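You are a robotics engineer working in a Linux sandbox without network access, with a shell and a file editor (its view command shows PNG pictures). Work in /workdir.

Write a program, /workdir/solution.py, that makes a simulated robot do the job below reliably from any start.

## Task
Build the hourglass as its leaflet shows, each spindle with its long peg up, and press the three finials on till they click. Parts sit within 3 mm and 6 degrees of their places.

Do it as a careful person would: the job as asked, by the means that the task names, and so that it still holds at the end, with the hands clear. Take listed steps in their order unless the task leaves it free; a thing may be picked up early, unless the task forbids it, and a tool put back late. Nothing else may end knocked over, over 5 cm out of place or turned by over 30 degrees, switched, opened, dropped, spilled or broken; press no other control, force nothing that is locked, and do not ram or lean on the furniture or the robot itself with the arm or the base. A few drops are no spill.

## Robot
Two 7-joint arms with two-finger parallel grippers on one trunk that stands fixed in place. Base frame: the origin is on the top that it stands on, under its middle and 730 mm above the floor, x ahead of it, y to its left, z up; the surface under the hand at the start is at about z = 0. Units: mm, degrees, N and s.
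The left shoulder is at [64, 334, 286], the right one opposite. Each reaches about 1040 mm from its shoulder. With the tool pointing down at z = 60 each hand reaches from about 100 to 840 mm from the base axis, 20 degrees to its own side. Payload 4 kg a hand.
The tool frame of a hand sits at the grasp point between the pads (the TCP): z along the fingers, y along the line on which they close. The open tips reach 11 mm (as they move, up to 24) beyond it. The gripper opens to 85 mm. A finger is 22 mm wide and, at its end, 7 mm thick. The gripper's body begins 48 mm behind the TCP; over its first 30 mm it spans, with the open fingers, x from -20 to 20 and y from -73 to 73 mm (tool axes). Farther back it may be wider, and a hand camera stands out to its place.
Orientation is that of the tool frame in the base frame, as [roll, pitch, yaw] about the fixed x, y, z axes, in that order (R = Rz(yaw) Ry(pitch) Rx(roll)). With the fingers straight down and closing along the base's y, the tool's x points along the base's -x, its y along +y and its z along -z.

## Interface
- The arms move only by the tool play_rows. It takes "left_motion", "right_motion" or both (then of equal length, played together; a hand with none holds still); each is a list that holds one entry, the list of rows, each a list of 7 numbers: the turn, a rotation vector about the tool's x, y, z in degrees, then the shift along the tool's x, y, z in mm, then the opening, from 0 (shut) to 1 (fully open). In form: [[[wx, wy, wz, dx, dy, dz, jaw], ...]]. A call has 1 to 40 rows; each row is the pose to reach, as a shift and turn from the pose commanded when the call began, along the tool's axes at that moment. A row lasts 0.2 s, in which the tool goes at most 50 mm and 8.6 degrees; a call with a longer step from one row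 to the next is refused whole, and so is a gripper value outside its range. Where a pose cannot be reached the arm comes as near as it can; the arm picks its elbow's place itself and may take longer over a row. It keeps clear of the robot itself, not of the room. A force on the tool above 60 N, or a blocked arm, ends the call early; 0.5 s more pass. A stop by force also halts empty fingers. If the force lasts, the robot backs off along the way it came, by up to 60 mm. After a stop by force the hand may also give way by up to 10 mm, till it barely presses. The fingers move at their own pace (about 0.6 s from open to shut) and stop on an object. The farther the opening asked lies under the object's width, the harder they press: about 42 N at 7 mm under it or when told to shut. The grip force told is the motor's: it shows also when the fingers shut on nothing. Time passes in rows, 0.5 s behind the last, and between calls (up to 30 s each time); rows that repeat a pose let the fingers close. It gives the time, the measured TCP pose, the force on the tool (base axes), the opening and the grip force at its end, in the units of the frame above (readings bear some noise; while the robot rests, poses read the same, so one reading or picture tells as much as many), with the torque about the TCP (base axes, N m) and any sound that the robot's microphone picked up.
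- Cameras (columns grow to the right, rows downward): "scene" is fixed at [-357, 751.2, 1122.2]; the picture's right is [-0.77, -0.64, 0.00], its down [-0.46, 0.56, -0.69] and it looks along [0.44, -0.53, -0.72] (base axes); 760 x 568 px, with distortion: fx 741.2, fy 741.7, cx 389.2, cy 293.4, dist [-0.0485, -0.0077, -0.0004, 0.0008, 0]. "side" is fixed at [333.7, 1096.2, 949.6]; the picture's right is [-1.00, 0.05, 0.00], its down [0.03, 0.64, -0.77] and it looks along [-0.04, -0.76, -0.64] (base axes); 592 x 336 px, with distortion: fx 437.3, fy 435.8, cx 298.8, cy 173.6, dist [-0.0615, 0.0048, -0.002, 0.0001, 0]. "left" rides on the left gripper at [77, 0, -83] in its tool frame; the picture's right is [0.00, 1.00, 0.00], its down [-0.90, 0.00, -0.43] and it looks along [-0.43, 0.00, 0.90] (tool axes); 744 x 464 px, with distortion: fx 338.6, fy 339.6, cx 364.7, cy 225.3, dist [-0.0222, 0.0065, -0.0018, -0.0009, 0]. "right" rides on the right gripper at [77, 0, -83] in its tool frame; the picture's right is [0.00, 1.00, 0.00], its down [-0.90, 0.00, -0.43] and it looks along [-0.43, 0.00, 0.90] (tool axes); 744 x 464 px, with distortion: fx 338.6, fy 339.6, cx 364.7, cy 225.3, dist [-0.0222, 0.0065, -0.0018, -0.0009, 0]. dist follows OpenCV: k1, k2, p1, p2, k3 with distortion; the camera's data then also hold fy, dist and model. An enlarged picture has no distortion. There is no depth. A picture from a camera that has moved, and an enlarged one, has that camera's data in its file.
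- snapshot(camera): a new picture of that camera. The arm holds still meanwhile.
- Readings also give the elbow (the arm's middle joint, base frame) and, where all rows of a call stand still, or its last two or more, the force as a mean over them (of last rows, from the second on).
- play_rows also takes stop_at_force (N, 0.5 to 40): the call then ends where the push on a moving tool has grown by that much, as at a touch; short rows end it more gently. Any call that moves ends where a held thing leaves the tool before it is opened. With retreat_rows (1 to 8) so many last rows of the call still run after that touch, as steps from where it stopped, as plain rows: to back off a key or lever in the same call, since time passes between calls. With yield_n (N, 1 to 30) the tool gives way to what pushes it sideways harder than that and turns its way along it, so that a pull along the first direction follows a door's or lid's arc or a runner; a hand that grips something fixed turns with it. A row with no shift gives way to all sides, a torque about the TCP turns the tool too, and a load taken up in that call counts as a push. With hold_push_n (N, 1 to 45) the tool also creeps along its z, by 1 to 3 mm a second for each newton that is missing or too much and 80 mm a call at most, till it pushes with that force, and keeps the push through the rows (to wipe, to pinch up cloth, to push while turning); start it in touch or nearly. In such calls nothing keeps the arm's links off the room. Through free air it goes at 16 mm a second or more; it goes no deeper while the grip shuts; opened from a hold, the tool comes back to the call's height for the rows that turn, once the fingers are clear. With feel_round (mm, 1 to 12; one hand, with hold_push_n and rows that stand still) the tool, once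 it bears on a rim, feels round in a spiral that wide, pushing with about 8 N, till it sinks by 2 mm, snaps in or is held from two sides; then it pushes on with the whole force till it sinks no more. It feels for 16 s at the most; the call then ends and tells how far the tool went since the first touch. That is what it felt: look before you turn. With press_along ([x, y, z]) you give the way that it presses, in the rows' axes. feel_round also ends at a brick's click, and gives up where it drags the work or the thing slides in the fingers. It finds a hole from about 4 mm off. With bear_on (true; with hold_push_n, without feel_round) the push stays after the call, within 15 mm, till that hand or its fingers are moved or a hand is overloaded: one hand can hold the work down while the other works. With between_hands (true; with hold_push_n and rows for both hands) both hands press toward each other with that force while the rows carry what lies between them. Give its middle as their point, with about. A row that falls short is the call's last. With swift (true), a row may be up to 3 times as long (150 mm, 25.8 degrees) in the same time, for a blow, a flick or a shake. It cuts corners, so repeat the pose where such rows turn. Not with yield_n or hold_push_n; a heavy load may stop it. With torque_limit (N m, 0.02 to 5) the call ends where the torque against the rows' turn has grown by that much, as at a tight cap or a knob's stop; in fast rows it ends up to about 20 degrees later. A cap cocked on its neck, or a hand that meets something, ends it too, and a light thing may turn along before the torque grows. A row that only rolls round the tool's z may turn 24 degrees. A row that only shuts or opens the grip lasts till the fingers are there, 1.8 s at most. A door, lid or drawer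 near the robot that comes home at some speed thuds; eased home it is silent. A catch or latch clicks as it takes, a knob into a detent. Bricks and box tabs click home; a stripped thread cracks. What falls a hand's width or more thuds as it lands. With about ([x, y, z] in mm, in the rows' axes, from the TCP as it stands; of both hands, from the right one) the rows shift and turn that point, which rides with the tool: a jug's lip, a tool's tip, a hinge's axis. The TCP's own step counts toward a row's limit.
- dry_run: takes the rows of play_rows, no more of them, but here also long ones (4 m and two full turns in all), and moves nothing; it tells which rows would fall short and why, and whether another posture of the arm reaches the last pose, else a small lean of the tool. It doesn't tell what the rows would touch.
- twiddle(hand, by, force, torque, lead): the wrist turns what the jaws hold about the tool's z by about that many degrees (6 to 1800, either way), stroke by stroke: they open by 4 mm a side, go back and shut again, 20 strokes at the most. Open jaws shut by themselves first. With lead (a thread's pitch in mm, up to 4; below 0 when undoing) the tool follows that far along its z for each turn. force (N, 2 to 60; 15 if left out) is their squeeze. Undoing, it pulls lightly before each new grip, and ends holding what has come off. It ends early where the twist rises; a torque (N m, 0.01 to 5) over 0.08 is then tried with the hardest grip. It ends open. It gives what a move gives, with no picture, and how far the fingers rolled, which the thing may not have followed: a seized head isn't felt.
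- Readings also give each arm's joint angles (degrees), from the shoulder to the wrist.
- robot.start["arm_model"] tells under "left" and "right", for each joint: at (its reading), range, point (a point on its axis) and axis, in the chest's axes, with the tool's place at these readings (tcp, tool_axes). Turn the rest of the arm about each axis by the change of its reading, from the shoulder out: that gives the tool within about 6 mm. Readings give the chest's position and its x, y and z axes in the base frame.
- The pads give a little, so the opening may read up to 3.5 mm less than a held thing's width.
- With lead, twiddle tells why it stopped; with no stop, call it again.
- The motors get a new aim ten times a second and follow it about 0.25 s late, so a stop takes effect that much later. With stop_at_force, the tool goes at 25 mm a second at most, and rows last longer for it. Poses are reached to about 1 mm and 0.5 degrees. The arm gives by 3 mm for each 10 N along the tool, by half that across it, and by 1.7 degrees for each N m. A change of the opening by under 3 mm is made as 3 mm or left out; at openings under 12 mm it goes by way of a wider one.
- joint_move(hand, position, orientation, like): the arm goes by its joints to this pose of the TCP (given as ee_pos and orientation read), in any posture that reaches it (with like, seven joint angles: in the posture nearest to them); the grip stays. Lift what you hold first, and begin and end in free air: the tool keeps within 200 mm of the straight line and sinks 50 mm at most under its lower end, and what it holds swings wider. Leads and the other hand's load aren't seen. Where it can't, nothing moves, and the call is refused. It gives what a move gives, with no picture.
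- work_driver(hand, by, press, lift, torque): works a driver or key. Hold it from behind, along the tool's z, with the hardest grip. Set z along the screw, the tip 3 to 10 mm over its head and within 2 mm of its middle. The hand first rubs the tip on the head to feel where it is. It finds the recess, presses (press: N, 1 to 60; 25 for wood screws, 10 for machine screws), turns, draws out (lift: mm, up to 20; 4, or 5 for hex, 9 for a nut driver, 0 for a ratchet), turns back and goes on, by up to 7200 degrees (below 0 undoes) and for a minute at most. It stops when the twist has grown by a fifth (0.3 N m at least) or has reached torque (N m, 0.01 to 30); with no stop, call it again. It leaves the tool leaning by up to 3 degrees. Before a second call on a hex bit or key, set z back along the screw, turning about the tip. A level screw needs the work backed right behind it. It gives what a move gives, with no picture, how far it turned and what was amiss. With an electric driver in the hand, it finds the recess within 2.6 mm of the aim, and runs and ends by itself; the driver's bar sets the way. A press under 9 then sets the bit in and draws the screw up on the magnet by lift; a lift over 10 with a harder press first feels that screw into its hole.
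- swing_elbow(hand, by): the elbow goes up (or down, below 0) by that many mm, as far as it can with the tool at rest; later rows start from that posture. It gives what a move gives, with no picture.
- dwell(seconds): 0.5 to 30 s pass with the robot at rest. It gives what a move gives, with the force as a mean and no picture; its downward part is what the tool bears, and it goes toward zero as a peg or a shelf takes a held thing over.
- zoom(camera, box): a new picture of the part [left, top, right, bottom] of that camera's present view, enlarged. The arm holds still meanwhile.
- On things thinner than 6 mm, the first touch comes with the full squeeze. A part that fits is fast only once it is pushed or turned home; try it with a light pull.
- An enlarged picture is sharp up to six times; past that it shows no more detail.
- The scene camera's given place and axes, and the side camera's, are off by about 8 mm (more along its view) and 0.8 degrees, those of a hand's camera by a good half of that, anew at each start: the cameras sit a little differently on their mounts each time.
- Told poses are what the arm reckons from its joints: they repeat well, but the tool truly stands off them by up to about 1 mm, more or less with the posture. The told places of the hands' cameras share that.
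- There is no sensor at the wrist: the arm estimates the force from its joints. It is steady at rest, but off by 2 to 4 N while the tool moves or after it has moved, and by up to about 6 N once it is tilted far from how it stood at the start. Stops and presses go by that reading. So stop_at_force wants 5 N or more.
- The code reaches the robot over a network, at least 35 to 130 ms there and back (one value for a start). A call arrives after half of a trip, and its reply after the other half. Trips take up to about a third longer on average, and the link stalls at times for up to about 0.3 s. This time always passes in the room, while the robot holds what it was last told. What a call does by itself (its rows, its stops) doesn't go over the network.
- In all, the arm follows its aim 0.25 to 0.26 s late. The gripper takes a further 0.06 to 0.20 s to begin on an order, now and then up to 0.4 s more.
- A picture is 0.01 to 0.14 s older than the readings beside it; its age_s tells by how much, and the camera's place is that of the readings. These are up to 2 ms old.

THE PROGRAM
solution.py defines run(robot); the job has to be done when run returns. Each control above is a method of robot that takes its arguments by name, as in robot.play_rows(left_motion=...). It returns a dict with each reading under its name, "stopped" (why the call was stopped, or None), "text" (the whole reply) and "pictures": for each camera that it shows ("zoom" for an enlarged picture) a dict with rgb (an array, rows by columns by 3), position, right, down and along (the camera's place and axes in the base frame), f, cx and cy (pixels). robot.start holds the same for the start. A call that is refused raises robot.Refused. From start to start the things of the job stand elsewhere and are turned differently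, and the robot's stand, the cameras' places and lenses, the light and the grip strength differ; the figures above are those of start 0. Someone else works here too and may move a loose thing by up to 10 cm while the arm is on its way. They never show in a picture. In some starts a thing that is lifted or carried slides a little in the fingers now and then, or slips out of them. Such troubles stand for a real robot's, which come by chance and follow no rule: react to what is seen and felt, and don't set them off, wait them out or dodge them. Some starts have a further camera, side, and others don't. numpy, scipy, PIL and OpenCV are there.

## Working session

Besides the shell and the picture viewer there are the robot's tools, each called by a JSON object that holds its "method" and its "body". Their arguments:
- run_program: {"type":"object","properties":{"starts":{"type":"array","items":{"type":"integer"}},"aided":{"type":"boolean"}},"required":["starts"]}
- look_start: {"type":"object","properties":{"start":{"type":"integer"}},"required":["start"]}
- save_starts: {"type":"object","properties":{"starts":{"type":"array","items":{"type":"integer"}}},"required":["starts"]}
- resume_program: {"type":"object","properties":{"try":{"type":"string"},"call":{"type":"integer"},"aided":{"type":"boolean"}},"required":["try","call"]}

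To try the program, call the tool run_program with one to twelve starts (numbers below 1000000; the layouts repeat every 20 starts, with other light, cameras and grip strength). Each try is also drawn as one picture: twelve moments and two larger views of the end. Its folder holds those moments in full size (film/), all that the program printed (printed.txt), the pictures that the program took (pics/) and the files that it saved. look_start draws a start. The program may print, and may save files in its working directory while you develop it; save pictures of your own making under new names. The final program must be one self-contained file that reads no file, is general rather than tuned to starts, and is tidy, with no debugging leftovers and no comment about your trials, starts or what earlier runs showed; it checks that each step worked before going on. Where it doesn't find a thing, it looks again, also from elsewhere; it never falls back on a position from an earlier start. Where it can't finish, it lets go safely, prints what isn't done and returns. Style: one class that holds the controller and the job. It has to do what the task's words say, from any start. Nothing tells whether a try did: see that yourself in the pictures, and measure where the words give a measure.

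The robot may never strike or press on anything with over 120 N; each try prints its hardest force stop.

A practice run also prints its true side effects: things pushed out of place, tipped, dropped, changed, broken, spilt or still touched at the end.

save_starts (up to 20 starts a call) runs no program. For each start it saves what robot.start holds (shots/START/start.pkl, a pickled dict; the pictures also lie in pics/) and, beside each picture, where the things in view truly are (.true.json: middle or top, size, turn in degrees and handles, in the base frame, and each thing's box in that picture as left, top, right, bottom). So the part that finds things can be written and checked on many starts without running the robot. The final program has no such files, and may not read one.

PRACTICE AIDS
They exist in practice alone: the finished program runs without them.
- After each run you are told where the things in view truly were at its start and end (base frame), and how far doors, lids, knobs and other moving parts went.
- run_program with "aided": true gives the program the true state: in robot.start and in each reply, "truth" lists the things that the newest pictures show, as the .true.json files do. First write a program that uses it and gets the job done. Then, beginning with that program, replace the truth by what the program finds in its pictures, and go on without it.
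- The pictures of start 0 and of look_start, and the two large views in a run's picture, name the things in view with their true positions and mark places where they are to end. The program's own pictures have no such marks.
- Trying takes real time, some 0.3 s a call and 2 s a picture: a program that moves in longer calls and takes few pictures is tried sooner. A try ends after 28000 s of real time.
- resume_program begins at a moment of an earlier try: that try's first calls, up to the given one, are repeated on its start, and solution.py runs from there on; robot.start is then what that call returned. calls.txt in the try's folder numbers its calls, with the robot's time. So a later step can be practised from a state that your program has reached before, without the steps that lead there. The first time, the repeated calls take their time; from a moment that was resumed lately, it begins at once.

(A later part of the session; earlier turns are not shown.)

```bash
cd /workdir; ls; ls src dev runs | head -150; wc -l src/*.py
```

```text
dev
pics
runs
shots
solution.py
src
start0
v
dev:
S_.py
ba.py
ba2.py
ba3.py
base0.py
build.sh
cl.py
col.py
coll1.py
coll2.py
dt1.py
ed.py
fake.py
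geo.py
harness.py
job0.py
job1.py
kin.py
lay.py
m1.py
m2.py
m3.py
mont.py
pf1.py
scans.py
sol_013.py
st1.py
st2.py
st3.py
summ.py
t1.py
t10.py
t11.py
t12.py
t13.py
t14.py
t15.py
t2.py
t3.py
t4.py
t5.py
t6.py
t7.py
t8.py
t9.py
t_kin.py
vis.py

runs:
002_start9
003_start0
004_start13
005_start13
006_start13
007_start13
008_start13
008_start17
008_start18
009_start10
009_start11
009_start12
009_start14
009_start15
009_start16
009_start2
009_start3
009_start5
009_start6
009_start8
009_start9
010_start10
010_start12
010_start16
010_start2
010_start9
011_start0
012_start1
012_start11
012_start13
012_start14
012_start4
012_start8
013_start0
013_start11
013_start2
013_start3
013_start5
013_start8
014_start0
014_start11
014_start2
014_start3
014_start5
014_start8

src:
10_head.py
15_shapes.py
20_vision.py
22_fit.py
30_motion.py
40_look.py
50_job.py
90_run.py
  297 src/10_head.py
  119 src/15_shapes.py
  164 src/20_vision.py
   94 src/22_fit.py
  306 src/30_motion.py
  300 src/40_look.py
  276 src/50_job.py
   10 src/90_run.py
 1566 total
```

```bash
cd /workdir; cat src/10_head.py src/15_shapes.py
```

```text
"""Builds the hourglass: cork seat, sand glass, three spindles, top and three finials on the foot.

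Lengths are in mm and angles in degrees. A pose is a 4 x 4 matrix in the base frame. Every part is
a solid of revolution; its own z runs along its axis and points up in the finished hourglass.
"""
import contextlib
import functools
import itertools
import re
from types import SimpleNamespace

import cv2
import numpy as np
from scipy.ndimage import gaussian_filter1d
from scipy.spatial import cKDTree
from scipy.spatial.transform import Rotation

HANDS = ('left', 'right')
OTHER = {'left': 'right', 'right': 'left'}
UP = np.array([0.0, 0.0, 1.0])

# The parts. Each has its origin in the middle of its underside; a spindle has it in its middle bead.
HOLE_CIRCLE = 45.0
FOOT_FACE, RECESS_FLOOR, SEAT_FLOOR, TOP_FACE = 22.0, 17.0, 5.0, 16.0
SHOULDER, SHORT_TIP, LONG_TIP, CRADLE_HEIGHT, CRADLE_FLOOR = 70.0, -81.0, 96.0, 21.0, 4.0
DISCS = ('foot', 'top')
COUNTS = {'foot': 1, 'seat': 1, 'glass': 1, 'spindle': 3, 'top': 1, 'finial': 3}
BULK = {  # cylinders that enclose a part: radius, from, to
    'foot': [(61, 0, 22)],
    'seat': [(19, 0, 14)],
    'glass': [(27, 10, 134), (14, 0, 144)],
    'spindle': [(9, -70, 70), (5, -81, 96)],
    'top': [(61, 0, 16), (14, 16, 32)],
    'finial': [(11, 0, 25)],
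}
GRIP = {  # width between the pads, height of the point that they hold, its depth behind the tips, lowest place of a tip
    'seat': (38, 14.5, 10, 6.5), 'glass': (53.5, 112, 18, 0), 'spindle': (17.5, 62, 10, -70), 'top': (27.5, 25, 10, 18.5),
    'finial': (21.5, 12, 10, 2),
}
DEPTH = {'seat': 5, 'glass': 9, 'spindle': 11, 'top': 26, 'finial': 10}  # how far a part sinks in, or onto, its hosts
HOSTS = {'seat': ['foot'], 'glass': ['foot', 'seat'], 'spindle': ['foot'], 'top': ['foot', 'spindle', 'glass'],
         'finial': ['top', 'spindle']}
ATTEMPTS = 20  # actions that one step of the leaflet may take
TILTS = (0, 12, -12, 24, -24, 36, -36, 46, -46)

# The hand in its tool frame, without the fingers, as balls: x, y, z, radius.
HAND_BALLS = [(0, 0, -275, 50), (0, 0, -235, 44), (0, 0, -195, 42), (0, 0, -160, 42), (0, 0, -125, 43),
              (0, 18, -76, 29), (0, -18, -76, 29), (58, 30, -155, 28), (58, 0, -155, 28), (58, -30, -155, 28),
              (80, 0, -99, 24), (-44, 0, -101, 26)]
JAW_SPAN = 85.0

CAMERA_SLACK = np.array([4, 4, 8, 0.6, 0.6, 0.6])  # how far its told place and turn may be off
TRUSTED = 30  # the edges of a view err together: they count as no more than so many
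HEADINGS = np.array([[np.cos(angle), np.sin(angle)] for angle in np.radians(range(-123, 124, 3))])  # of possible walls
SILL_DEPTH, SILL_LOW, SILL_HIGH = 80, 390, 475  # how far a window sill may stand out from a wall, and between which heights
STATIONS = np.c_[[450, 400, 100, 130, 130, 550, 380, 80, 300], [50, 450, 600, 180, -150, -300, -550, -650, -900], np.zeros(9)]


# ---------------------------------------------------------------------------------------- geometry

def turn(vector):
    """Rotation matrix, or matrices, of rotation vectors in degrees."""
    return Rotation.from_rotvec(vector, degrees=True).as_matrix()


def pose_of(place=(0, 0, 0), rotation=np.eye(3)):
    pose = np.eye(4)
    pose[:3, :3], pose[:3, 3] = rotation, place
    return pose


def spin(angle):
    """A turn about z, as a pose."""
    return pose_of(rotation=turn([0, 0, angle]))


def shifted(pose, by):
    return pose_of(pose[:3, 3] + by, pose[:3, :3])


def carry_over(pose, points):
    return np.asarray(points, float) @ pose[:3, :3].T + pose[:3, 3]


def unit(vector):
    return vector / np.linalg.norm(vector, axis=-1, keepdims=True)


def axes_from(z, x):
    """The rotation with this z and with its x as near as may be to the given one."""
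    z = unit(np.asarray(z, float))
    y = unit(np.cross(z, x))
    return np.c_[np.cross(y, z), y, z]


def angle_between(a, b):
    return np.degrees(np.arccos(np.clip(unit(a) @ unit(b), -1, 1)))


def gap_between(a, b):
    """Shift and turn from one pose to another, in the axes of the first."""
    step = np.linalg.inv(a) @ b
    return step[:3, 3], Rotation.from_matrix(step[:3, :3]).as_rotvec(degrees=True)


def yaw_of(pose):
    return np.degrees(np.arctan2(pose[1, 0], pose[0, 0]))


def cylinder(name, pose, radius, low, high):
    return name, pose @ pose_of([0, 0, (low + high) / 2]), (0, 0, (high - low) / 2, radius)


def block(name, low, high, pose=np.eye(4)):
    low, high = np.array(low, float), np.array(high, float)
    return name, pose @ pose_of((low + high) / 2), (*np.abs(high - low) / 2, 0)


def distance_to_solid(points, solid):
    """Signed distance of points from an upright cylinder or a block."""
    _, pose, size = solid
    over = np.abs((points - pose[:3, 3]) @ pose[:3, :3]) - size[:3]
    x, y, z = over[..., 0], over[..., 1], over[..., 2]
    flat = np.hypot(np.maximum(x, 0), np.maximum(y, 0)) + np.minimum(np.maximum(x, y), 0) - size[3]
    return np.hypot(np.maximum(flat, 0), np.maximum(z, 0)) + np.minimum(np.maximum(flat, z), 0)


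# -------------------------------------------------------------------------------------- kinematics

def arm_from_model(model, chest):
    """The arm stretched out: the steps from joint to joint, and which way each joint turns."""
    rotation, shift, points, axes = np.eye(3), np.zeros(3), [], []
    for point, axis, reading in zip(np.array(model['point']), unit(np.array(model['axis'])), model['at']):
        points.append(rotation @ point + shift)
        axes.append(rotation @ axis)
        back = turn(-reading * axis)
        shift, rotation = rotation @ (point - back @ point) + shift, rotation @ back
    points = np.array(points + [rotation @ model['tcp'] + shift]) + chest
    return SimpleNamespace(
        steps=np.diff(points, axis=0, prepend=0), signs=np.round(np.sum(axes, axis=1)), limits=np.array(model['range']),
        tool=np.round(rotation @ np.array(model['tool_axes']).T), shoulder=np.r_[points[0, :2], points[1, 2]],
        lengths=np.diff(points[1::2, 2]))


def joint_turns(joint, angles):
    """The joints turn about z and y by turns."""
    i, k = ((0, 1), (2, 0))[joint % 2]
    rotations = np.tile(np.eye(3), (len(angles), 1, 1))
    rotations[:, i, i] = rotations[:, k, k] = np.cos(angles)
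    rotations[:, k, i], rotations[:, i, k] = np.sin(angles), -np.sin(angles)
    return rotations


def forward(arm, postures):
    """Tool poses, joint places and joint axes of a stack of postures."""
    angles = np.radians(np.atleast_2d(postures)) * arm.signs
    rotation, place, places, axes = np.tile(np.eye(3), (len(angles), 1, 1)), 0, [], []
    for joint in range(7):
        place = place + rotation @ arm.steps[joint]
        places.append(place)
        axes.append(rotation[:, :, 2 - joint % 2] * arm.signs[joint])
        rotation = rotation @ joint_turns(joint, angles[:, joint])
    tools = np.tile(np.eye(4), (len(angles), 1, 1))
    tools[:, :3, :3], tools[:, :3, 3] = rotation @ arm.tool, place + rotation @ arm.steps[7]
    return tools, np.stack(places, 1), np.stack(axes, 1)


def follow(arm, postures, goals, rounds=5):
    """The nearest postures that put the tool at the goals, and whether they get there."""
    for _ in range(rounds):
        tools, places, axes = forward(arm, postures)
        twist = Rotation.from_matrix(goals[:, :3, :3] @ tools[:, :3, :3].transpose(0, 2, 1)).as_rotvec()
        miss = np.c_[goals[:, :3, 3] - tools[:, :3, 3], 300 * twist]
        effect = np.concatenate([np.cross(axes, tools[:, None, :3, 3] - places), 300 * axes], 2)
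        pull = np.linalg.solve(effect.transpose(0, 2, 1) @ effect + 25 * np.eye(6), miss[..., None])
        postures = postures + np.clip(np.degrees(effect @ pull)[..., 0], -20, 20)
    return postures, np.linalg.norm(miss, axis=1) < 1


def rough_postures(arm, goals, swings=np.arange(-80, 81, 20)):
    """Postures for each goal with the elbow swung round, and the index of the goal of each."""
    upper, fore, hand = arm.lengths
    reach = goals[:, :3, 3] - hand * goals[:, :3, 2] - arm.shoulder
    span = np.linalg.norm(reach, axis=1)
    within = np.flatnonzero((span > upper - fore + 1) & (span < upper + fore - 1))
    grid = np.meshgrid(within, np.radians(swings), [1, -1], [1, -1], indexing='ij')
    index, swing, lean, cock = (values.ravel() for values in grid)
    along, span = unit(reach[index]), span[index, None]
    side = unit(np.cross(UP, along) + 1e-9)
    out = np.cross(along, side) * np.cos(swing)[:, None] + side * np.sin(swing)[:, None]
    ahead = (upper ** 2 - fore ** 2 + span ** 2) / (2 * span)
    elbow = along * ahead + out * np.sqrt(upper ** 2 - ahead ** 2)
    rotation, angles = np.tile(np.eye(3), (len(index), 1, 1)), []
    for link, sign in ((elbow, lean), (along * span - elbow, 1), (goals[index, :3, 2], cock)):
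        x, y, z = np.einsum('nji,nj->in', rotation, unit(link))
        angles += [np.arctan2(sign * y, sign * x), sign * np.arccos(np.clip(z, -1, 1))]
        rotation = rotation @ joint_turns(0, angles[-2]) @ joint_turns(1, angles[-1])
    rest = rotation.transpose(0, 2, 1) @ goals[index, :3, :3] @ arm.tool.T
    angles.append(np.arctan2(rest[:, 1, 0], rest[:, 0, 0]))
    return np.degrees(np.stack(angles, 1)) * arm.signs, index


def joint_room(arm, postures):
    """How far each joint is from its nearer end."""
    return np.minimum(postures - arm.limits[:, 0], arm.limits[:, 1] - postures)


def awkwardness(arm, postures):
    """The cost of being near a joint's end, or near a stretched elbow or wrist."""
    ends = np.maximum([25, 15, 25, 12, 25, 15, 25] - joint_room(arm, postures), 0).sum(1)
    return 2 * ends + np.maximum(25 - np.abs(postures[:, 5]), 0) + 2 * np.maximum(25 - postures[:, 3], 0)


def tip_reach(opening):
    """How far the finger tips stand beyond the TCP: they swing on 57 mm links."""
    return np.sqrt(57 ** 2 - (opening / 2 - 7) ** 2) - 32.8


def hand_balls(opening, load=None):
    """The hand as balls in the tool frame, and which of them are finger tips or the held part."""
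    half, tip = opening / 2, tip_reach(opening)
    links = [(0, side * y, z, radius) for side in (1, -1) for y, z, radius in
             ((51 + half / 6, -75, 21), (half + 26, tip - 52, 19), (half + 9, tip - 44, 17))]
    tips = [(x, side * (half + 6.5), tip - back, 8) for side in (1, -1) for x in (5, -5) for back in (7, 18, 29)]
    if load is not None:
        tips += [(*carry_over(load.pose, ball[:3]), ball[3]) for ball in part_balls(load.kind)]
    balls = np.array(HAND_BALLS + links + tips, float)
    return balls, np.arange(len(balls)) >= len(balls) - len(tips)


def finger_blocks(tool, opening):
    """The fingers as blocks, to tell what they hide."""
    half, tip = opening / 2, tip_reach(opening)
    return [block('finger', [-width, side * (half + near), tip - far], [width, side * (half + out), tip - back], tool)
            for side in (1, -1) for width, near, out, back, far in ((11.5, 0.3, 14, -1, 40), (19, 0, 45, 38, 90))]


def centre_of(kind, pose):
    return carry_over(pose, [0, 0, np.mean(BULK[kind][0][1:])])


def overlapping(*parts):
    """Whether two parts would take up the same room."""
    return any(distance_to_solid(centre_of(one.kind, one.pose), cylinder('', two.pose, *BULK[two.kind][0])) < 5
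               for one, two in itertools.permutations(parts))


def part_balls(kind):
    radius, low, high = BULK[kind][0]
    if kind == 'top':
        return [(*turn([0, 0, angle]) @ [47, 0, 7], 16) for angle in range(0, 360, 30)]
    low, high = (SHORT_TIP, LONG_TIP) if kind == 'spindle' else (low, high)
    count = int(np.ceil((high - low) / radius / 1.5))
    return [(0, 0, z, radius + 1) for z in np.linspace(low, high, 2 * count + 1)[1::2]]


def lowest_tip(tool, width):
    """The height of the lowest corner of the finger tips."""
    corners = [[x, y, tip_reach(width)] for x in (-11, 11) for y in (-width / 2 - 7, width / 2 + 7)]
    return carry_over(tool, corners)[:, 2].min()


def grasp_on(kind, tilt, height=None):
    """The tool's pose on a part. At tilt 0 it comes from the upper end; it tilts about the closing line."""
    width, usual, depth, lowest = GRIP[kind]
    rotation = np.diag([1.0, -1, -1]) @ turn([0, tilt, 0])
    tool = pose_of(UP * (height or usual) - rotation[:, 2] * (tip_reach(width) - depth), rotation)
    return shifted(tool, UP * max(lowest - lowest_tip(tool, width), 0)) if abs(tilt) <= 90 and not height else tool


def grasps_on(kind):
    """The grasps to pick a part up with, the plainest first, each with a cost for how far it is from that."""
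    if kind == 'spindle':
        return [(cost + 3 * abs(lean), grasp_on(kind, side * (90 + lean), height))
                for height, cost in ((-7.5, 0), (-62, 100), (62, 400)) for lean in (0, 24, -24) for side in (1, -1)]
    return [(2 * abs(tilt), spin(angle) @ grasp_on(kind, tilt)) for tilt in TILTS + (90, -90, 134, -134, 180)
            for angle in (range(0, 120, 15) if kind == 'top' else [0])]


def aligned(kind, pose, like):
    """A part's pose, turned about its axis as near to another as its symmetry allows."""
    if kind in DISCS:
        return max((pose @ spin(angle) for angle in (0, 120, 240)), key=lambda turned: turned[:3, 0] @ like[:3, 0])
    return pose_of(pose[:3, 3], axes_from(pose[:3, 2], like[:3, 0]))


def aligned_grasp(rest, roll, load):
    """The tool's pose with which a held part takes a rest, with the closing line level."""
    across = np.linalg.inv(load.pose)[:3, 1]
    return rest @ spin(roll + 90 - np.degrees(np.arctan2(across[1], across[0]))) @ np.linalg.inv(load.pose)


def gaps_to_balls(centres, radii, others, other_radii):
    """The least gap between each set of balls and some further balls."""
    squares = (centres ** 2).sum(2)[..., None] + (others ** 2).sum(1) - 2 * centres @ others.T
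    return (np.sqrt(np.maximum(squares, 0)) - radii[:, None] - other_radii).min((1, 2))



# -------------------------------------------------------------------------------------------- shapes

def mirrored(half, about):
    return [(radius, 2 * about - height) for radius, height in reversed(half)] + half


TURNING = [(8.9, 0.7), (8, 2.8), (6.5, 4.5), (6.6, 5.3), (7.8, 9.2), (8.5, 13.8), (8.1, 19.1), (6.6, 27.7), (5.5, 34.4),
           (5.2, 41.5), (5.7, 43.7), (7.3, 45.3), (8.3, 47), (8.3, 48.6), (7.5, 50.2), (6, 51.6), (8.9, 53.7), (8.9, 69.8),
           (4.9, 69.8)]
BULB = [(3.4, 72.1), (8.4, 77.6), (14.7, 84.2), (20.7, 93.5), (25.5, 104.3), (26.9, 112), (25.7, 120.1), (22.2, 127.3),
        (14, 133.7), (13.8, 143), (12.9, 144), (0, 144)]
MOULDING = [(60.6, -14), (61.2, -11), (60.7, -8.2), (59.7, -6.6), (58.1, -5.4), (59.2, -2.4), (57.6, 0)]
PROFILES = {  # radius and height, from the middle of the underside round to the middle of the upper side
    'foot': [(0, 4), (56.3, 4.2), (59.1, 5.9), *np.add(MOULDING, [0, FOOT_FACE]), (20.1, 22), (19.1, 21), (19.1, 17.1), (0, 17)],
    'top': [(0, 0), (58, 0), *np.add(MOULDING, [0, TOP_FACE]), (20, 16), (13.7, 18), (13.8, 27), (12.5, 30.8), (0, 32)],
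    'seat': [(0, 0), (17.8, 0), (18.8, 0.8), (18.9, 14), (15.4, 14), (14.4, 12.9), (14.5, 5), (0, 5)],
    'glass': mirrored(BULB, 72),
    'sand': [(0, 9.5), (12.2, 9.5), (21.2, 17.5), (24.2, 23.4), (25.7, 32.3), (0, 44.6)],
    'spindle': [(0, -81), (3.6, -81), (4.9, -79.9), *mirrored(TURNING, 0), (4.9, 94.4), (3.4, 95.7), (0, 95.7)],
    'finial': [(0, 0), (10, 0), (10.7, 0.5), (10.9, 9.1), (8.7, 10.5), (9.7, 13), (10.2, 16), (9.3, 19.8), (7.2, 22.9),
               (3.6, 24.8), (0, 25)],
    'blind hole': [(7, 22), (5.95, 22), (5.05, 21.1)],
    'through hole': [(7, 16), (5.45, 16), (5.45, 15)],
}
HOLES = [spin(angle) @ pose_of([HOLE_CIRCLE, 0, 0]) for angle in (0, 120, 240)]
DETAILS = {'foot': [('blind hole', hole) for hole in HOLES], 'top': [('through hole', hole) for hole in HOLES],
           'glass': [('sand', np.eye(4))]}
OPAQUE = {'glass': 'sand'}
LEAFLET = [  # the steps in their order: a kind of part and its place on the foot
    ('seat', pose_of(UP * RECESS_FLOOR)),
    ('glass', pose_of(UP * (RECESS_FLOOR + SEAT_FLOOR))),
    *(('spindle', shifted(hole, UP * (FOOT_FACE + SHOULDER))) for hole in HOLES),
    ('top', pose_of(UP * (FOOT_FACE + 2 * SHOULDER))),
    *(('finial', shifted(hole, UP * (FOOT_FACE + 2 * SHOULDER + TOP_FACE))) for hole in HOLES),
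]

SHADES = {  # least and greatest warmth, rosiness and lightness against the table
    'foot': ((0.08, 0.03, -1.3), (0.85, 0.35, 0.4)), 'top': ((0.08, 0.03, -1.3), (0.85, 0.35, 0.4)),
    'seat': ((0.35, -0.2, -0.8), (1.1, -0.01, 0.4)), 'finial': ((0.45, -0.1, -1), (1.4, 0.15, 0.4)),
    'spindle': ((0.12, -0.25, -0.25), (0.65, -0.03, 1.5)), 'glass': ((-1, -0.15, -0.6), (-0.08, 0.15, 1)),
}
LEAST_SHARE = {'foot': 0.42, 'top': 0.45, 'seat': 0.48, 'glass': 0.38, 'spindle': 0.5, 'finial': 0.52}
GOOD_SHARE = {'top': 0.65, 'seat': 0.65, 'glass': 0.5, 'spindle': 0.65, 'finial': 0.7}
RESTS = {  # how a part may lie on the table: the height of its origin and its tilt, the usual way first
    'foot': [(0, 0)], 'top': [(0, 0)], 'seat': [(0, 0), (14, 180), (19, 90)], 'glass': [(0, 0), (27, 90)],
    'spindle': [(CRADLE_HEIGHT, 90), (9, 90)], 'finial': [(0, 0), (11, 90)],
}


def at_rest(kind, pose):
    """A pose set exactly to the rest that it is close to, if there is one."""
    axis, centre = pose[:3, 2], centre_of(kind, pose)
    for height, tilt in RESTS[kind]:
        rotation = axes_from(turn([0, 0, np.degrees(np.arctan2(axis[1], axis[0]))]) @ turn([0, tilt, 0]) @ UP, pose[:3, 0])
        rest = pose_of(UP * height, rotation)
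        step = centre - centre_of(kind, rest)
        if abs(step[2]) < 3.5 and angle_between(axis, rotation[:, 2]) < 200 / np.ptp(BULK[kind][0][1:] + (2 * BULK[kind][0][0],)):
            return shifted(rest, step * [1, 1, 0])
    return pose


def look_alikes(kind, pose):
    """What a part that was seen from afar may really be."""
    if kind == 'spindle':
        return [(kind, pose), (kind, pose @ pose_of(UP * (SHORT_TIP + LONG_TIP), turn([180, 0, 0])))]
    return [(other, pose) for other in (DISCS if kind in DISCS else [kind])]


@functools.cache
def rings_of(shape):
    corners = cv2.convexHull(np.array(PROFILES[shape], np.float32))[:, 0]
    return np.concatenate([turn([[0, 0, angle] for angle in range(0, 360, 15)]) @ [radius, 0, height] for radius, height in corners])


@functools.cache
def surface_of(shape):
    """Samples of a profile's sides, samples of its rims, and a map of what lies inside it."""
    profile = np.array(PROFILES[shape], float)
    steps = np.diff(profile, axis=0)
    normals, spacing = unit(steps[:, ::-1] * [1, -1]), 0.8 + profile[:, 0].max() / 35
    sides = [(*start + step * share, *normal) for start, step, normal in zip(profile, steps, normals) if normal[0]
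             for share in np.linspace(0, 1, 2 * int(np.ceil(np.linalg.norm(step) / spacing)) + 1)[1::2]]
    rims = [(*corner, angle, *before, *after) for corner, before, after in zip(profile[1:], normals, normals[1:])
            for angle in np.linspace(0, 2 * np.pi, int(2 * np.pi * corner[0] / spacing), endpoint=False)]
    inside = cv2.fillPoly(np.zeros((1000, 260), np.uint8), [np.round((profile + [0, 100]) * 4).astype(np.int32)], 1)
    return np.array(sides).T, np.array(rims).T, inside > 0


def within(shape, pose, points):
    x, y, z = np.moveaxis((points - pose[:3, 3]) @ pose[:3, :3], -1, 0)
    return surface_of(shape)[2][np.clip(4 * z + 400.5, 0, 999).astype(int), np.minimum(4 * np.hypot(x, y) + 0.5, 259).astype(int)]


def edges_of(shape, pose, eye):
    """Points on the outlines and creases that a shape turns to an eye, and the way across each."""
    sides, rims, _ = surface_of(shape)
    eye = (eye - pose[:3, 3]) @ pose[:3, :3]
    bearing, reach = np.arctan2(eye[1], eye[0]), np.hypot(eye[0], eye[1]) + 1e-6

    def ring(radius, height, angle):
        return np.c_[radius * np.cos(angle), radius * np.sin(angle), height]

    radius, height, out, up = sides
    cosine = (radius - up / out * (eye[2] - height)) / reach
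    radius, height, out, up, cosine = np.tile(np.vstack([sides, cosine])[:, np.abs(cosine) < 1], 2)
    angle = bearing + np.arccos(cosine) * np.repeat([1, -1], len(cosine) // 2)
    points, across = ring(radius, height, angle), ring(out, up, angle)
    radius, height, angle, *normals = rims
    first, second = (out * (reach * np.cos(angle - bearing) - radius) + up * (eye[2] - height) > 0
                     for out, up in (normals[:2], normals[2:]))
    sharp = normals[0] * normals[2] + normals[1] * normals[3] < 0.77
    corners, outward = ring(radius, height, angle), ring(normals[0] + normals[2], normals[1] + normals[3], angle)
    square = unit(np.cross(ring(1, 0 * angle, angle + np.pi / 2), eye - corners))
    square *= np.sign((square * outward).sum(1, keepdims=True) + 1e-9)
    shown = (first != second) | (first & sharp)
    points, across, outward = np.r_[points, corners[shown]], np.r_[across, square[shown]], np.r_[across, unit(outward[shown])]
    return carry_over(pose, points), across @ pose[:3, :3].T, outward @ pose[:3, :3].T
```

```bash
cd /workdir; cat src/20_vision.py src/22_fit.py
```

```text
# ------------------------------------------------------------------------------------------ pictures

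def camera_pose(picture):
    axes = np.array([picture['right'], picture['down'], picture['along']]).T
    return pose_of(picture['position'], Rotation.from_matrix(axes).as_matrix())


def lens_of(picture):
    return np.array([[picture['f'], 0, picture['cx']], [0, picture.get('fy', picture['f']), picture['cy']], [0, 0, 1]])


def view_of(picture):
    """A picture without distortion, as warmth (red over blue), rosiness (both over green) and lightness."""
    lens, rgb = lens_of(picture), np.asarray(picture['rgb'], np.float32)
    maps = cv2.initUndistortRectifyMap(lens, np.array(picture.get('dist', [0.0] * 5)), None, lens, rgb.shape[1::-1], 5)
    logs = np.log(np.maximum(cv2.remap(rgb, *maps, cv2.INTER_CUBIC, borderMode=cv2.BORDER_REPLICATE), 0) + 6)
    shades = logs @ np.array([[1, 1, 1 / 3], [0, -2, 1 / 3], [-1, 1, 1 / 3]], np.float32)
    return SimpleNamespace(lens=lens, pose=camera_pose(picture), shades=shades)


def project(view, points):
    seen = (points - view.pose[:3, 3]) @ view.pose[:3, :3] @ view.lens.T
    return seen[..., :2] / np.maximum(seen[..., 2:], 1)


def rays(view, pixels):
    """Directions in the base frame, one unit deep each."""
    return np.concatenate([pixels, np.ones_like(pixels[..., :1])], -1) @ (view.pose[:3, :3] @ np.linalg.inv(view.lens)).T


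def on_level(view, pixels, height):
    along = rays(view, pixels)
    return view.pose[:3, 3] + along * (height - view.pose[2, 3]) / np.minimum(along[..., 2:], -1e-3)


def in_picture(view, pixels):
    return ((pixels > 2) & (pixels < np.array(view.shades.shape[1::-1]) - 3)).all(-1)


def shows(view, points):
    """Whether a view takes in each point, clear of the robot."""
    pixels = project(view, points)
    inside = in_picture(view, pixels)
    inside[inside] = ~view.blind[tuple(pixels[inside].astype(int).T[::-1])]
    return inside


def covered_by(view, centres, radii):
    """The pixels that these balls hide."""
    height, width = view.shades.shape[:2]
    along = unit(rays(view, np.dstack(np.meshgrid(np.arange(1.5, width, 4), np.arange(1.5, height, 4)))))
    ranges = np.linalg.norm(centres - view.pose[:3, 3], axis=1)
    out = ranges > radii + 10
    covered = along @ (centres[out] - view.pose[:3, 3]).T > np.sqrt(ranges[out] ** 2 - radii[out] ** 2)
    return cv2.resize(covered.any(2).astype(np.uint8), (width, height), interpolation=cv2.INTER_NEAREST) > 0


def stereo_points(view, others):
    """The points of the room that a view and some others from nearby places agree on."""
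    def texture(view):
        light = cv2.GaussianBlur(view.shades[..., 2], (0, 0), 1)
        return (light - cv2.GaussianBlur(light, (0, 0), 5)) * ~view.blind

    def pooled(values):
        return cv2.GaussianBlur(values, (0, 0), 3)

    fixed, nearness = texture(view)[::2, ::2], np.linspace(1 / 1400, 1 / 140, 90)
    power, scores = pooled(fixed ** 2), np.zeros((len(nearness), *fixed.shape), np.float32)
    for other in others:
        moving, step = texture(other), np.linalg.inv(other.pose) @ view.pose
        for score, value in zip(scores, nearness):
            warp = other.lens @ (step[:3, :3] + np.outer(step[:3, 3], [0, 0, value])) @ np.linalg.inv(view.lens)
            warped = cv2.warpPerspective(moving, warp * [2, 2, 1], fixed.shape[::-1],
                                         flags=cv2.INTER_LINEAR | cv2.WARP_INVERSE_MAP)
            score += pooled(fixed * warped) / np.sqrt(power * pooled(warped ** 2) + 1e-12) / len(others)
    peak = scores.argmax(0).clip(1, len(nearness) - 2)
    before, best, after = (np.take_along_axis(scores, peak[None] + side, 0)[0] for side in (-1, 0, 1))
    rival = np.where(np.abs(np.arange(len(nearness))[:, None, None] - peak) > 3, scores, -1).max(0)
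    sure = (best > 0.72) & (1 - rival > 2 * (1 - best) + 0.05) & ~view.blind[::2, ::2]
    levels = np.where(sure, 16 * (peak + summit(before, best, after)), 0).astype(np.int16)
    rows, columns = np.nonzero(cv2.filterSpeckles(levels, 0, 80, 12)[0])
    depths = 1 / np.interp(levels[rows, columns] / 16, np.arange(len(nearness)), nearness)
    return view.pose[:3, 3] + rays(view, 2.0 * np.c_[columns, rows]) * depths[:, None]


def summit(before, here, after):
    """Where a parabola through three neighbouring values peaks."""
    return np.clip((before - after) / (2 * (before + after - 2 * here) - 1e-9), -1, 1)


def against_table(view):
    """The shades of a view less those of the table round about."""
    gain, zero = np.array([100, 100, 40], np.float32), np.array([128, 128, 0], np.float32)
    coarse = np.clip(view.shades * gain + zero, 0, 255).astype(np.uint8)
    coarse[view.blind] = np.median(coarse[~view.blind], 0)
    window = int(min(40 * view.lens[0, 0] / view.pose[2, 3], 60)) * 2 + 1
    table = cv2.resize(cv2.medianBlur(coarse[::4, ::4], window), view.blind.shape[::-1])
    return (cv2.GaussianBlur(view.shades, (0, 0), 1) - (table - zero) / gain) * ~view.blind[..., None]


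def blobs_in(view):
    """Patches that stand out from the table: the convex outline and the shade of each."""
    shades = against_table(view)
    warmth, rose = shades[..., 0], cv2.GaussianBlur(shades[..., 1], (0, 0), 1.5)
    for mask in (warmth > 0.12, warmth > 0.22, warmth > 0.4, warmth > 0.65, rose > 0.05, rose < -0.05,
                 warmth < -0.08, warmth < -0.2):
        mask = cv2.morphologyEx(mask.astype(np.uint8), cv2.MORPH_OPEN, np.ones((3, 3)))
        count, labels, boxes, _ = cv2.connectedComponentsWithStats(mask)
        for label, (left, top, width, height, area) in enumerate(boxes[1:], 1):
            if area > 30:
                rows, columns = np.nonzero(labels[top:top + height, left:left + width] == label) + np.array([[top], [left]])
                outline = cv2.convexHull(np.c_[columns, rows].astype(np.float32))[:, 0]
                if area > 0.4 * cv2.contourArea(outline) > 0:
                    yield outline, np.median(shades[rows, columns], 0)


def outline_of(view, kind, pose):
    """The convex outline of what is opaque of a part."""
    return cv2.convexHull(project(view, carry_over(pose, rings_of(OPAQUE.get(kind, kind)))).astype(np.float32))[:, 0]


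def middle_of(outline):
    moments = cv2.moments(outline)
    return np.array([moments['m10'], moments['m01']]) / max(moments['m00'], 1e-6)


def sightings(view, wanted):
    """The poses in which parts would look like the blobs of a view: overlap, kind, pose, best first.

    wanted: for each kind, the rests to try.
    """
    found = []
    for outline, shade in blobs_in(view):
        middle, area = middle_of(outline), cv2.contourArea(outline)
        for kind, rests in wanted.items():
            if not ((shade > SHADES[kind][0]) & (shade < SHADES[kind][1])).all():
                continue
            for height, tilt in rests:
                flat = on_level(view, outline, height)[:, :2]
                lengthwise = np.linalg.svd(flat - flat.mean(0))[2][0]
                turns = [0, 180] if kind == 'spindle' else range(0, 360, 15) if 10 < tilt < 170 else [0]
                for angle in np.degrees(np.arctan2(lengthwise[1], lengthwise[0])) + np.array(turns):
                    pose = pose_of(on_level(view, middle, height), turn([0, 0, angle]) @ turn([0, tilt, 0]))
                    for _ in range(3):
                        expected = outline_of(view, kind, pose)
                        pose[:3, 3] = on_level(view, project(view, pose[:3, 3]) + middle - middle_of(expected), height)
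                        if not 0.3 < cv2.contourArea(expected) / area < 3:
                            break
                    else:
                        common = cv2.intersectConvexConvex(expected, outline)[0]
                        found.append((common / (area + cv2.contourArea(expected) - common), kind, pose))
    return sorted((sighting for sighting in found if sighting[0] > 0.6), key=lambda sighting: -sighting[0])


def turned_to_holes(view, kind, pose):
    """A disc's pose, turned so that its holes lie on the darkest spots."""
    angles = np.arange(0, 360, 1.5)
    spots = [[HOLE_CIRCLE + x, y, FOOT_FACE if kind == 'foot' else TOP_FACE] for x in (-2, 0, 2) for y in (-2, 0, 2)]
    pixels = project(view, np.array([carry_over(pose @ spin(angle), spots) for angle in angles])).astype(np.float32)
    light = cv2.remap(view.shades[..., 2], pixels, None, cv2.INTER_LINEAR, borderMode=cv2.BORDER_REPLICATE).mean(1)
    light -= (np.roll(light, 9) + np.roll(light, -9)) / 2
    return pose @ spin(angles[light.reshape(3, -1).sum(0).argmin()])


def visible_edges(view, bodies, screens):
    """The edges of bodies (kind, pose) that neither they nor the screens hide."""
    eye = view.pose[:3, 3]
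    shapes = [(shape, pose @ place) for kind, pose in bodies for shape, place in [(kind, np.eye(4))] + DETAILS.get(kind, [])]
    points, across, outward = (np.concatenate(column) for column in zip(*(edges_of(*shape, eye) for shape in shapes)))
    ways = (points + 0.4 * outward)[:, None] + unit(eye - points)[:, None] * (0.08 * np.arange(3, 50)[:, None] ** 2)
    shown = in_picture(view, project(view, points))
    for kind, pose in bodies + screens:
        shown[shown] = ~within(OPAQUE.get(kind, kind), pose, ways[shown]).any(1)
    for _, pose, size in view.fingers:
        start, ends = ((place - pose[:3, 3]) @ pose[:3, :3] for place in (eye, points))
        shares = (np.array([[[-1]], [[1]]]) * size[:3] - start) / (ends - start + 1e-9)
        shown &= shares.min(0).max(1) > np.minimum(shares.max(0).min(1), 1)
    return points[shown], across[shown]


def nearest_steps(view, points, across, reach):
    """How far across each edge the picture shows a step in shade, and how well that step suits."""
    pixel = np.linalg.norm(points - view.pose[:3, 3], axis=1).mean() / view.lens[0, 0]
    blur = max(pixel, reach / 3, 0.2)
    reach = max(reach, pixel)
    offsets = np.arange(-(count := int(5 * reach / blur) + 6), count + 1) * blur / 2
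    along = np.cross(across, unit(points - view.pose[:3, 3]))
    lines = points[:, None] + across[:, None] * offsets[:, None]
    shades = cv2.blur(view.shades, (size := 2 * int(0.5 * blur / pixel + 0.4) + 1, size))
    samples = sum(cv2.remap(shades, project(view, lines + side * along[:, None]).astype(np.float32), None,
                            cv2.INTER_LINEAR, borderMode=cv2.BORDER_REPLICATE) for side in (-0.5, 0, 0.5)) / 3
    slope = np.linalg.norm(gaussian_filter1d(samples, 1.5, axis=1, order=1) * [6, 6, 4], axis=2)
    before, here, after = slope[:, :-2], slope[:, 1:-1], slope[:, 2:]
    places = offsets[1:-1] + blur / 2 * summit(before, here, after)
    faint = 0.04 + 2 * np.quantile(slope, 0.3)
    suits = (here >= before) * (here > after) * here ** 2 / (here ** 2 + faint ** 2) * np.exp(-(places / reach) ** 2 / 2)
    best = (suits * here ** 0.5).argmax(1)[:, None]
    return np.take_along_axis(places, best, 1)[:, 0], np.take_along_axis(suits, best, 1)[:, 0]


def nudge(frame, twist):
    """The move of a shift and a turn that are given in a frame."""
    return frame @ pose_of(twist[:3], turn(twist[3:])) @ np.linalg.inv(frame)


def leverage(frame, points, across):
    """How far points go across their edges for each shift along, and each turn about, the axes of a frame."""
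    return np.c_[across @ frame[:3, :3], np.radians(np.cross(points - frame[:3, 3], across)) @ frame[:3, :3]]


def corrected(view, change):
    """A view with its camera shifted and turned on its mount."""
    return SimpleNamespace(**vars(view) | {'pose': view.pose @ nudge(np.eye(4), change)})


def fit_bodies(views, bodies, pose, slack, screens=(), reach=3.0, frame=None):
    """Moves bodies (kind, place within the pose) as one till their edges lie on those of the views.

    slack: how far they may shift along, and turn about, the axes of the frame (the base's axes at the first body's
    centre, if none is given). The views tell the same of their camera.
    Gives the new pose, the camera's correction, and the count and the share of the edges that were found.
    """
    frame = pose_of(centre_of(bodies[0][0], pose @ bodies[0][1])) if frame is None else frame
    change, spread = np.zeros(12), np.r_[slack, views[0].slack]
    for reach in np.r_[np.geomspace(reach, 0.5, 5), 0.5, 0.5]:
        moved, effects, misses, weights = nudge(frame, change[:6]) @ pose, [], [], []
        for view in (corrected(view, change[6:]) for view in views):
            points, across = visible_edges(view, [(kind, moved @ place) for kind, place in bodies], list(screens))
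            if len(points) < 15:
                return SimpleNamespace(pose=pose, correction=np.zeros(6), count=0, share=0.0)
            effects.append(np.c_[leverage(frame, points, across), -leverage(view.pose, points, across)])
            for column, values in zip((misses, weights), nearest_steps(view, points, across, reach)):
                column.append(values)
        effects, misses, weights = np.concatenate(effects) * spread, np.concatenate(misses), np.concatenate(weights)
        weighted = effects.T * weights / reach ** 2 * min(TRUSTED * len(views) / len(weights), 1)
        change += spread * np.linalg.solve(weighted @ effects + np.eye(12), weighted @ misses - change / spread)
    return SimpleNamespace(pose=nudge(frame, change[:6]) @ pose, correction=change[6:], count=len(weights), share=weights.mean())


def fit_part(views, kind, pose, *arguments, **options):
    """The fit of one part, with the evidence that it is there: above zero, it is."""
    fit = fit_bodies(views, [(kind, np.eye(4))], pose, *arguments, **options)
    fit.kind, fit.evidence = kind, (fit.share - LEAST_SHARE[kind]) * fit.count / len(views)
    return fit


def fit_camera(views, kind, pose):
    """The fit of a camera's correction to views of a part that rests on the table."""
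    correction = np.zeros(6)
    for reach in (9, 4, 2):
        moved = [corrected(view, correction) for view in views]
        pose = turned_to_holes(moved[0], kind, pose) if kind in DISCS and reach < 9 else pose
        fit = fit_part(moved, kind, at_rest(kind, pose), (8, 8, 0.02, 0.02, 0.02, 4), reach=reach)
        pose, correction = fit.pose, correction + fit.correction
    fit.correction = correction
    return fit
```

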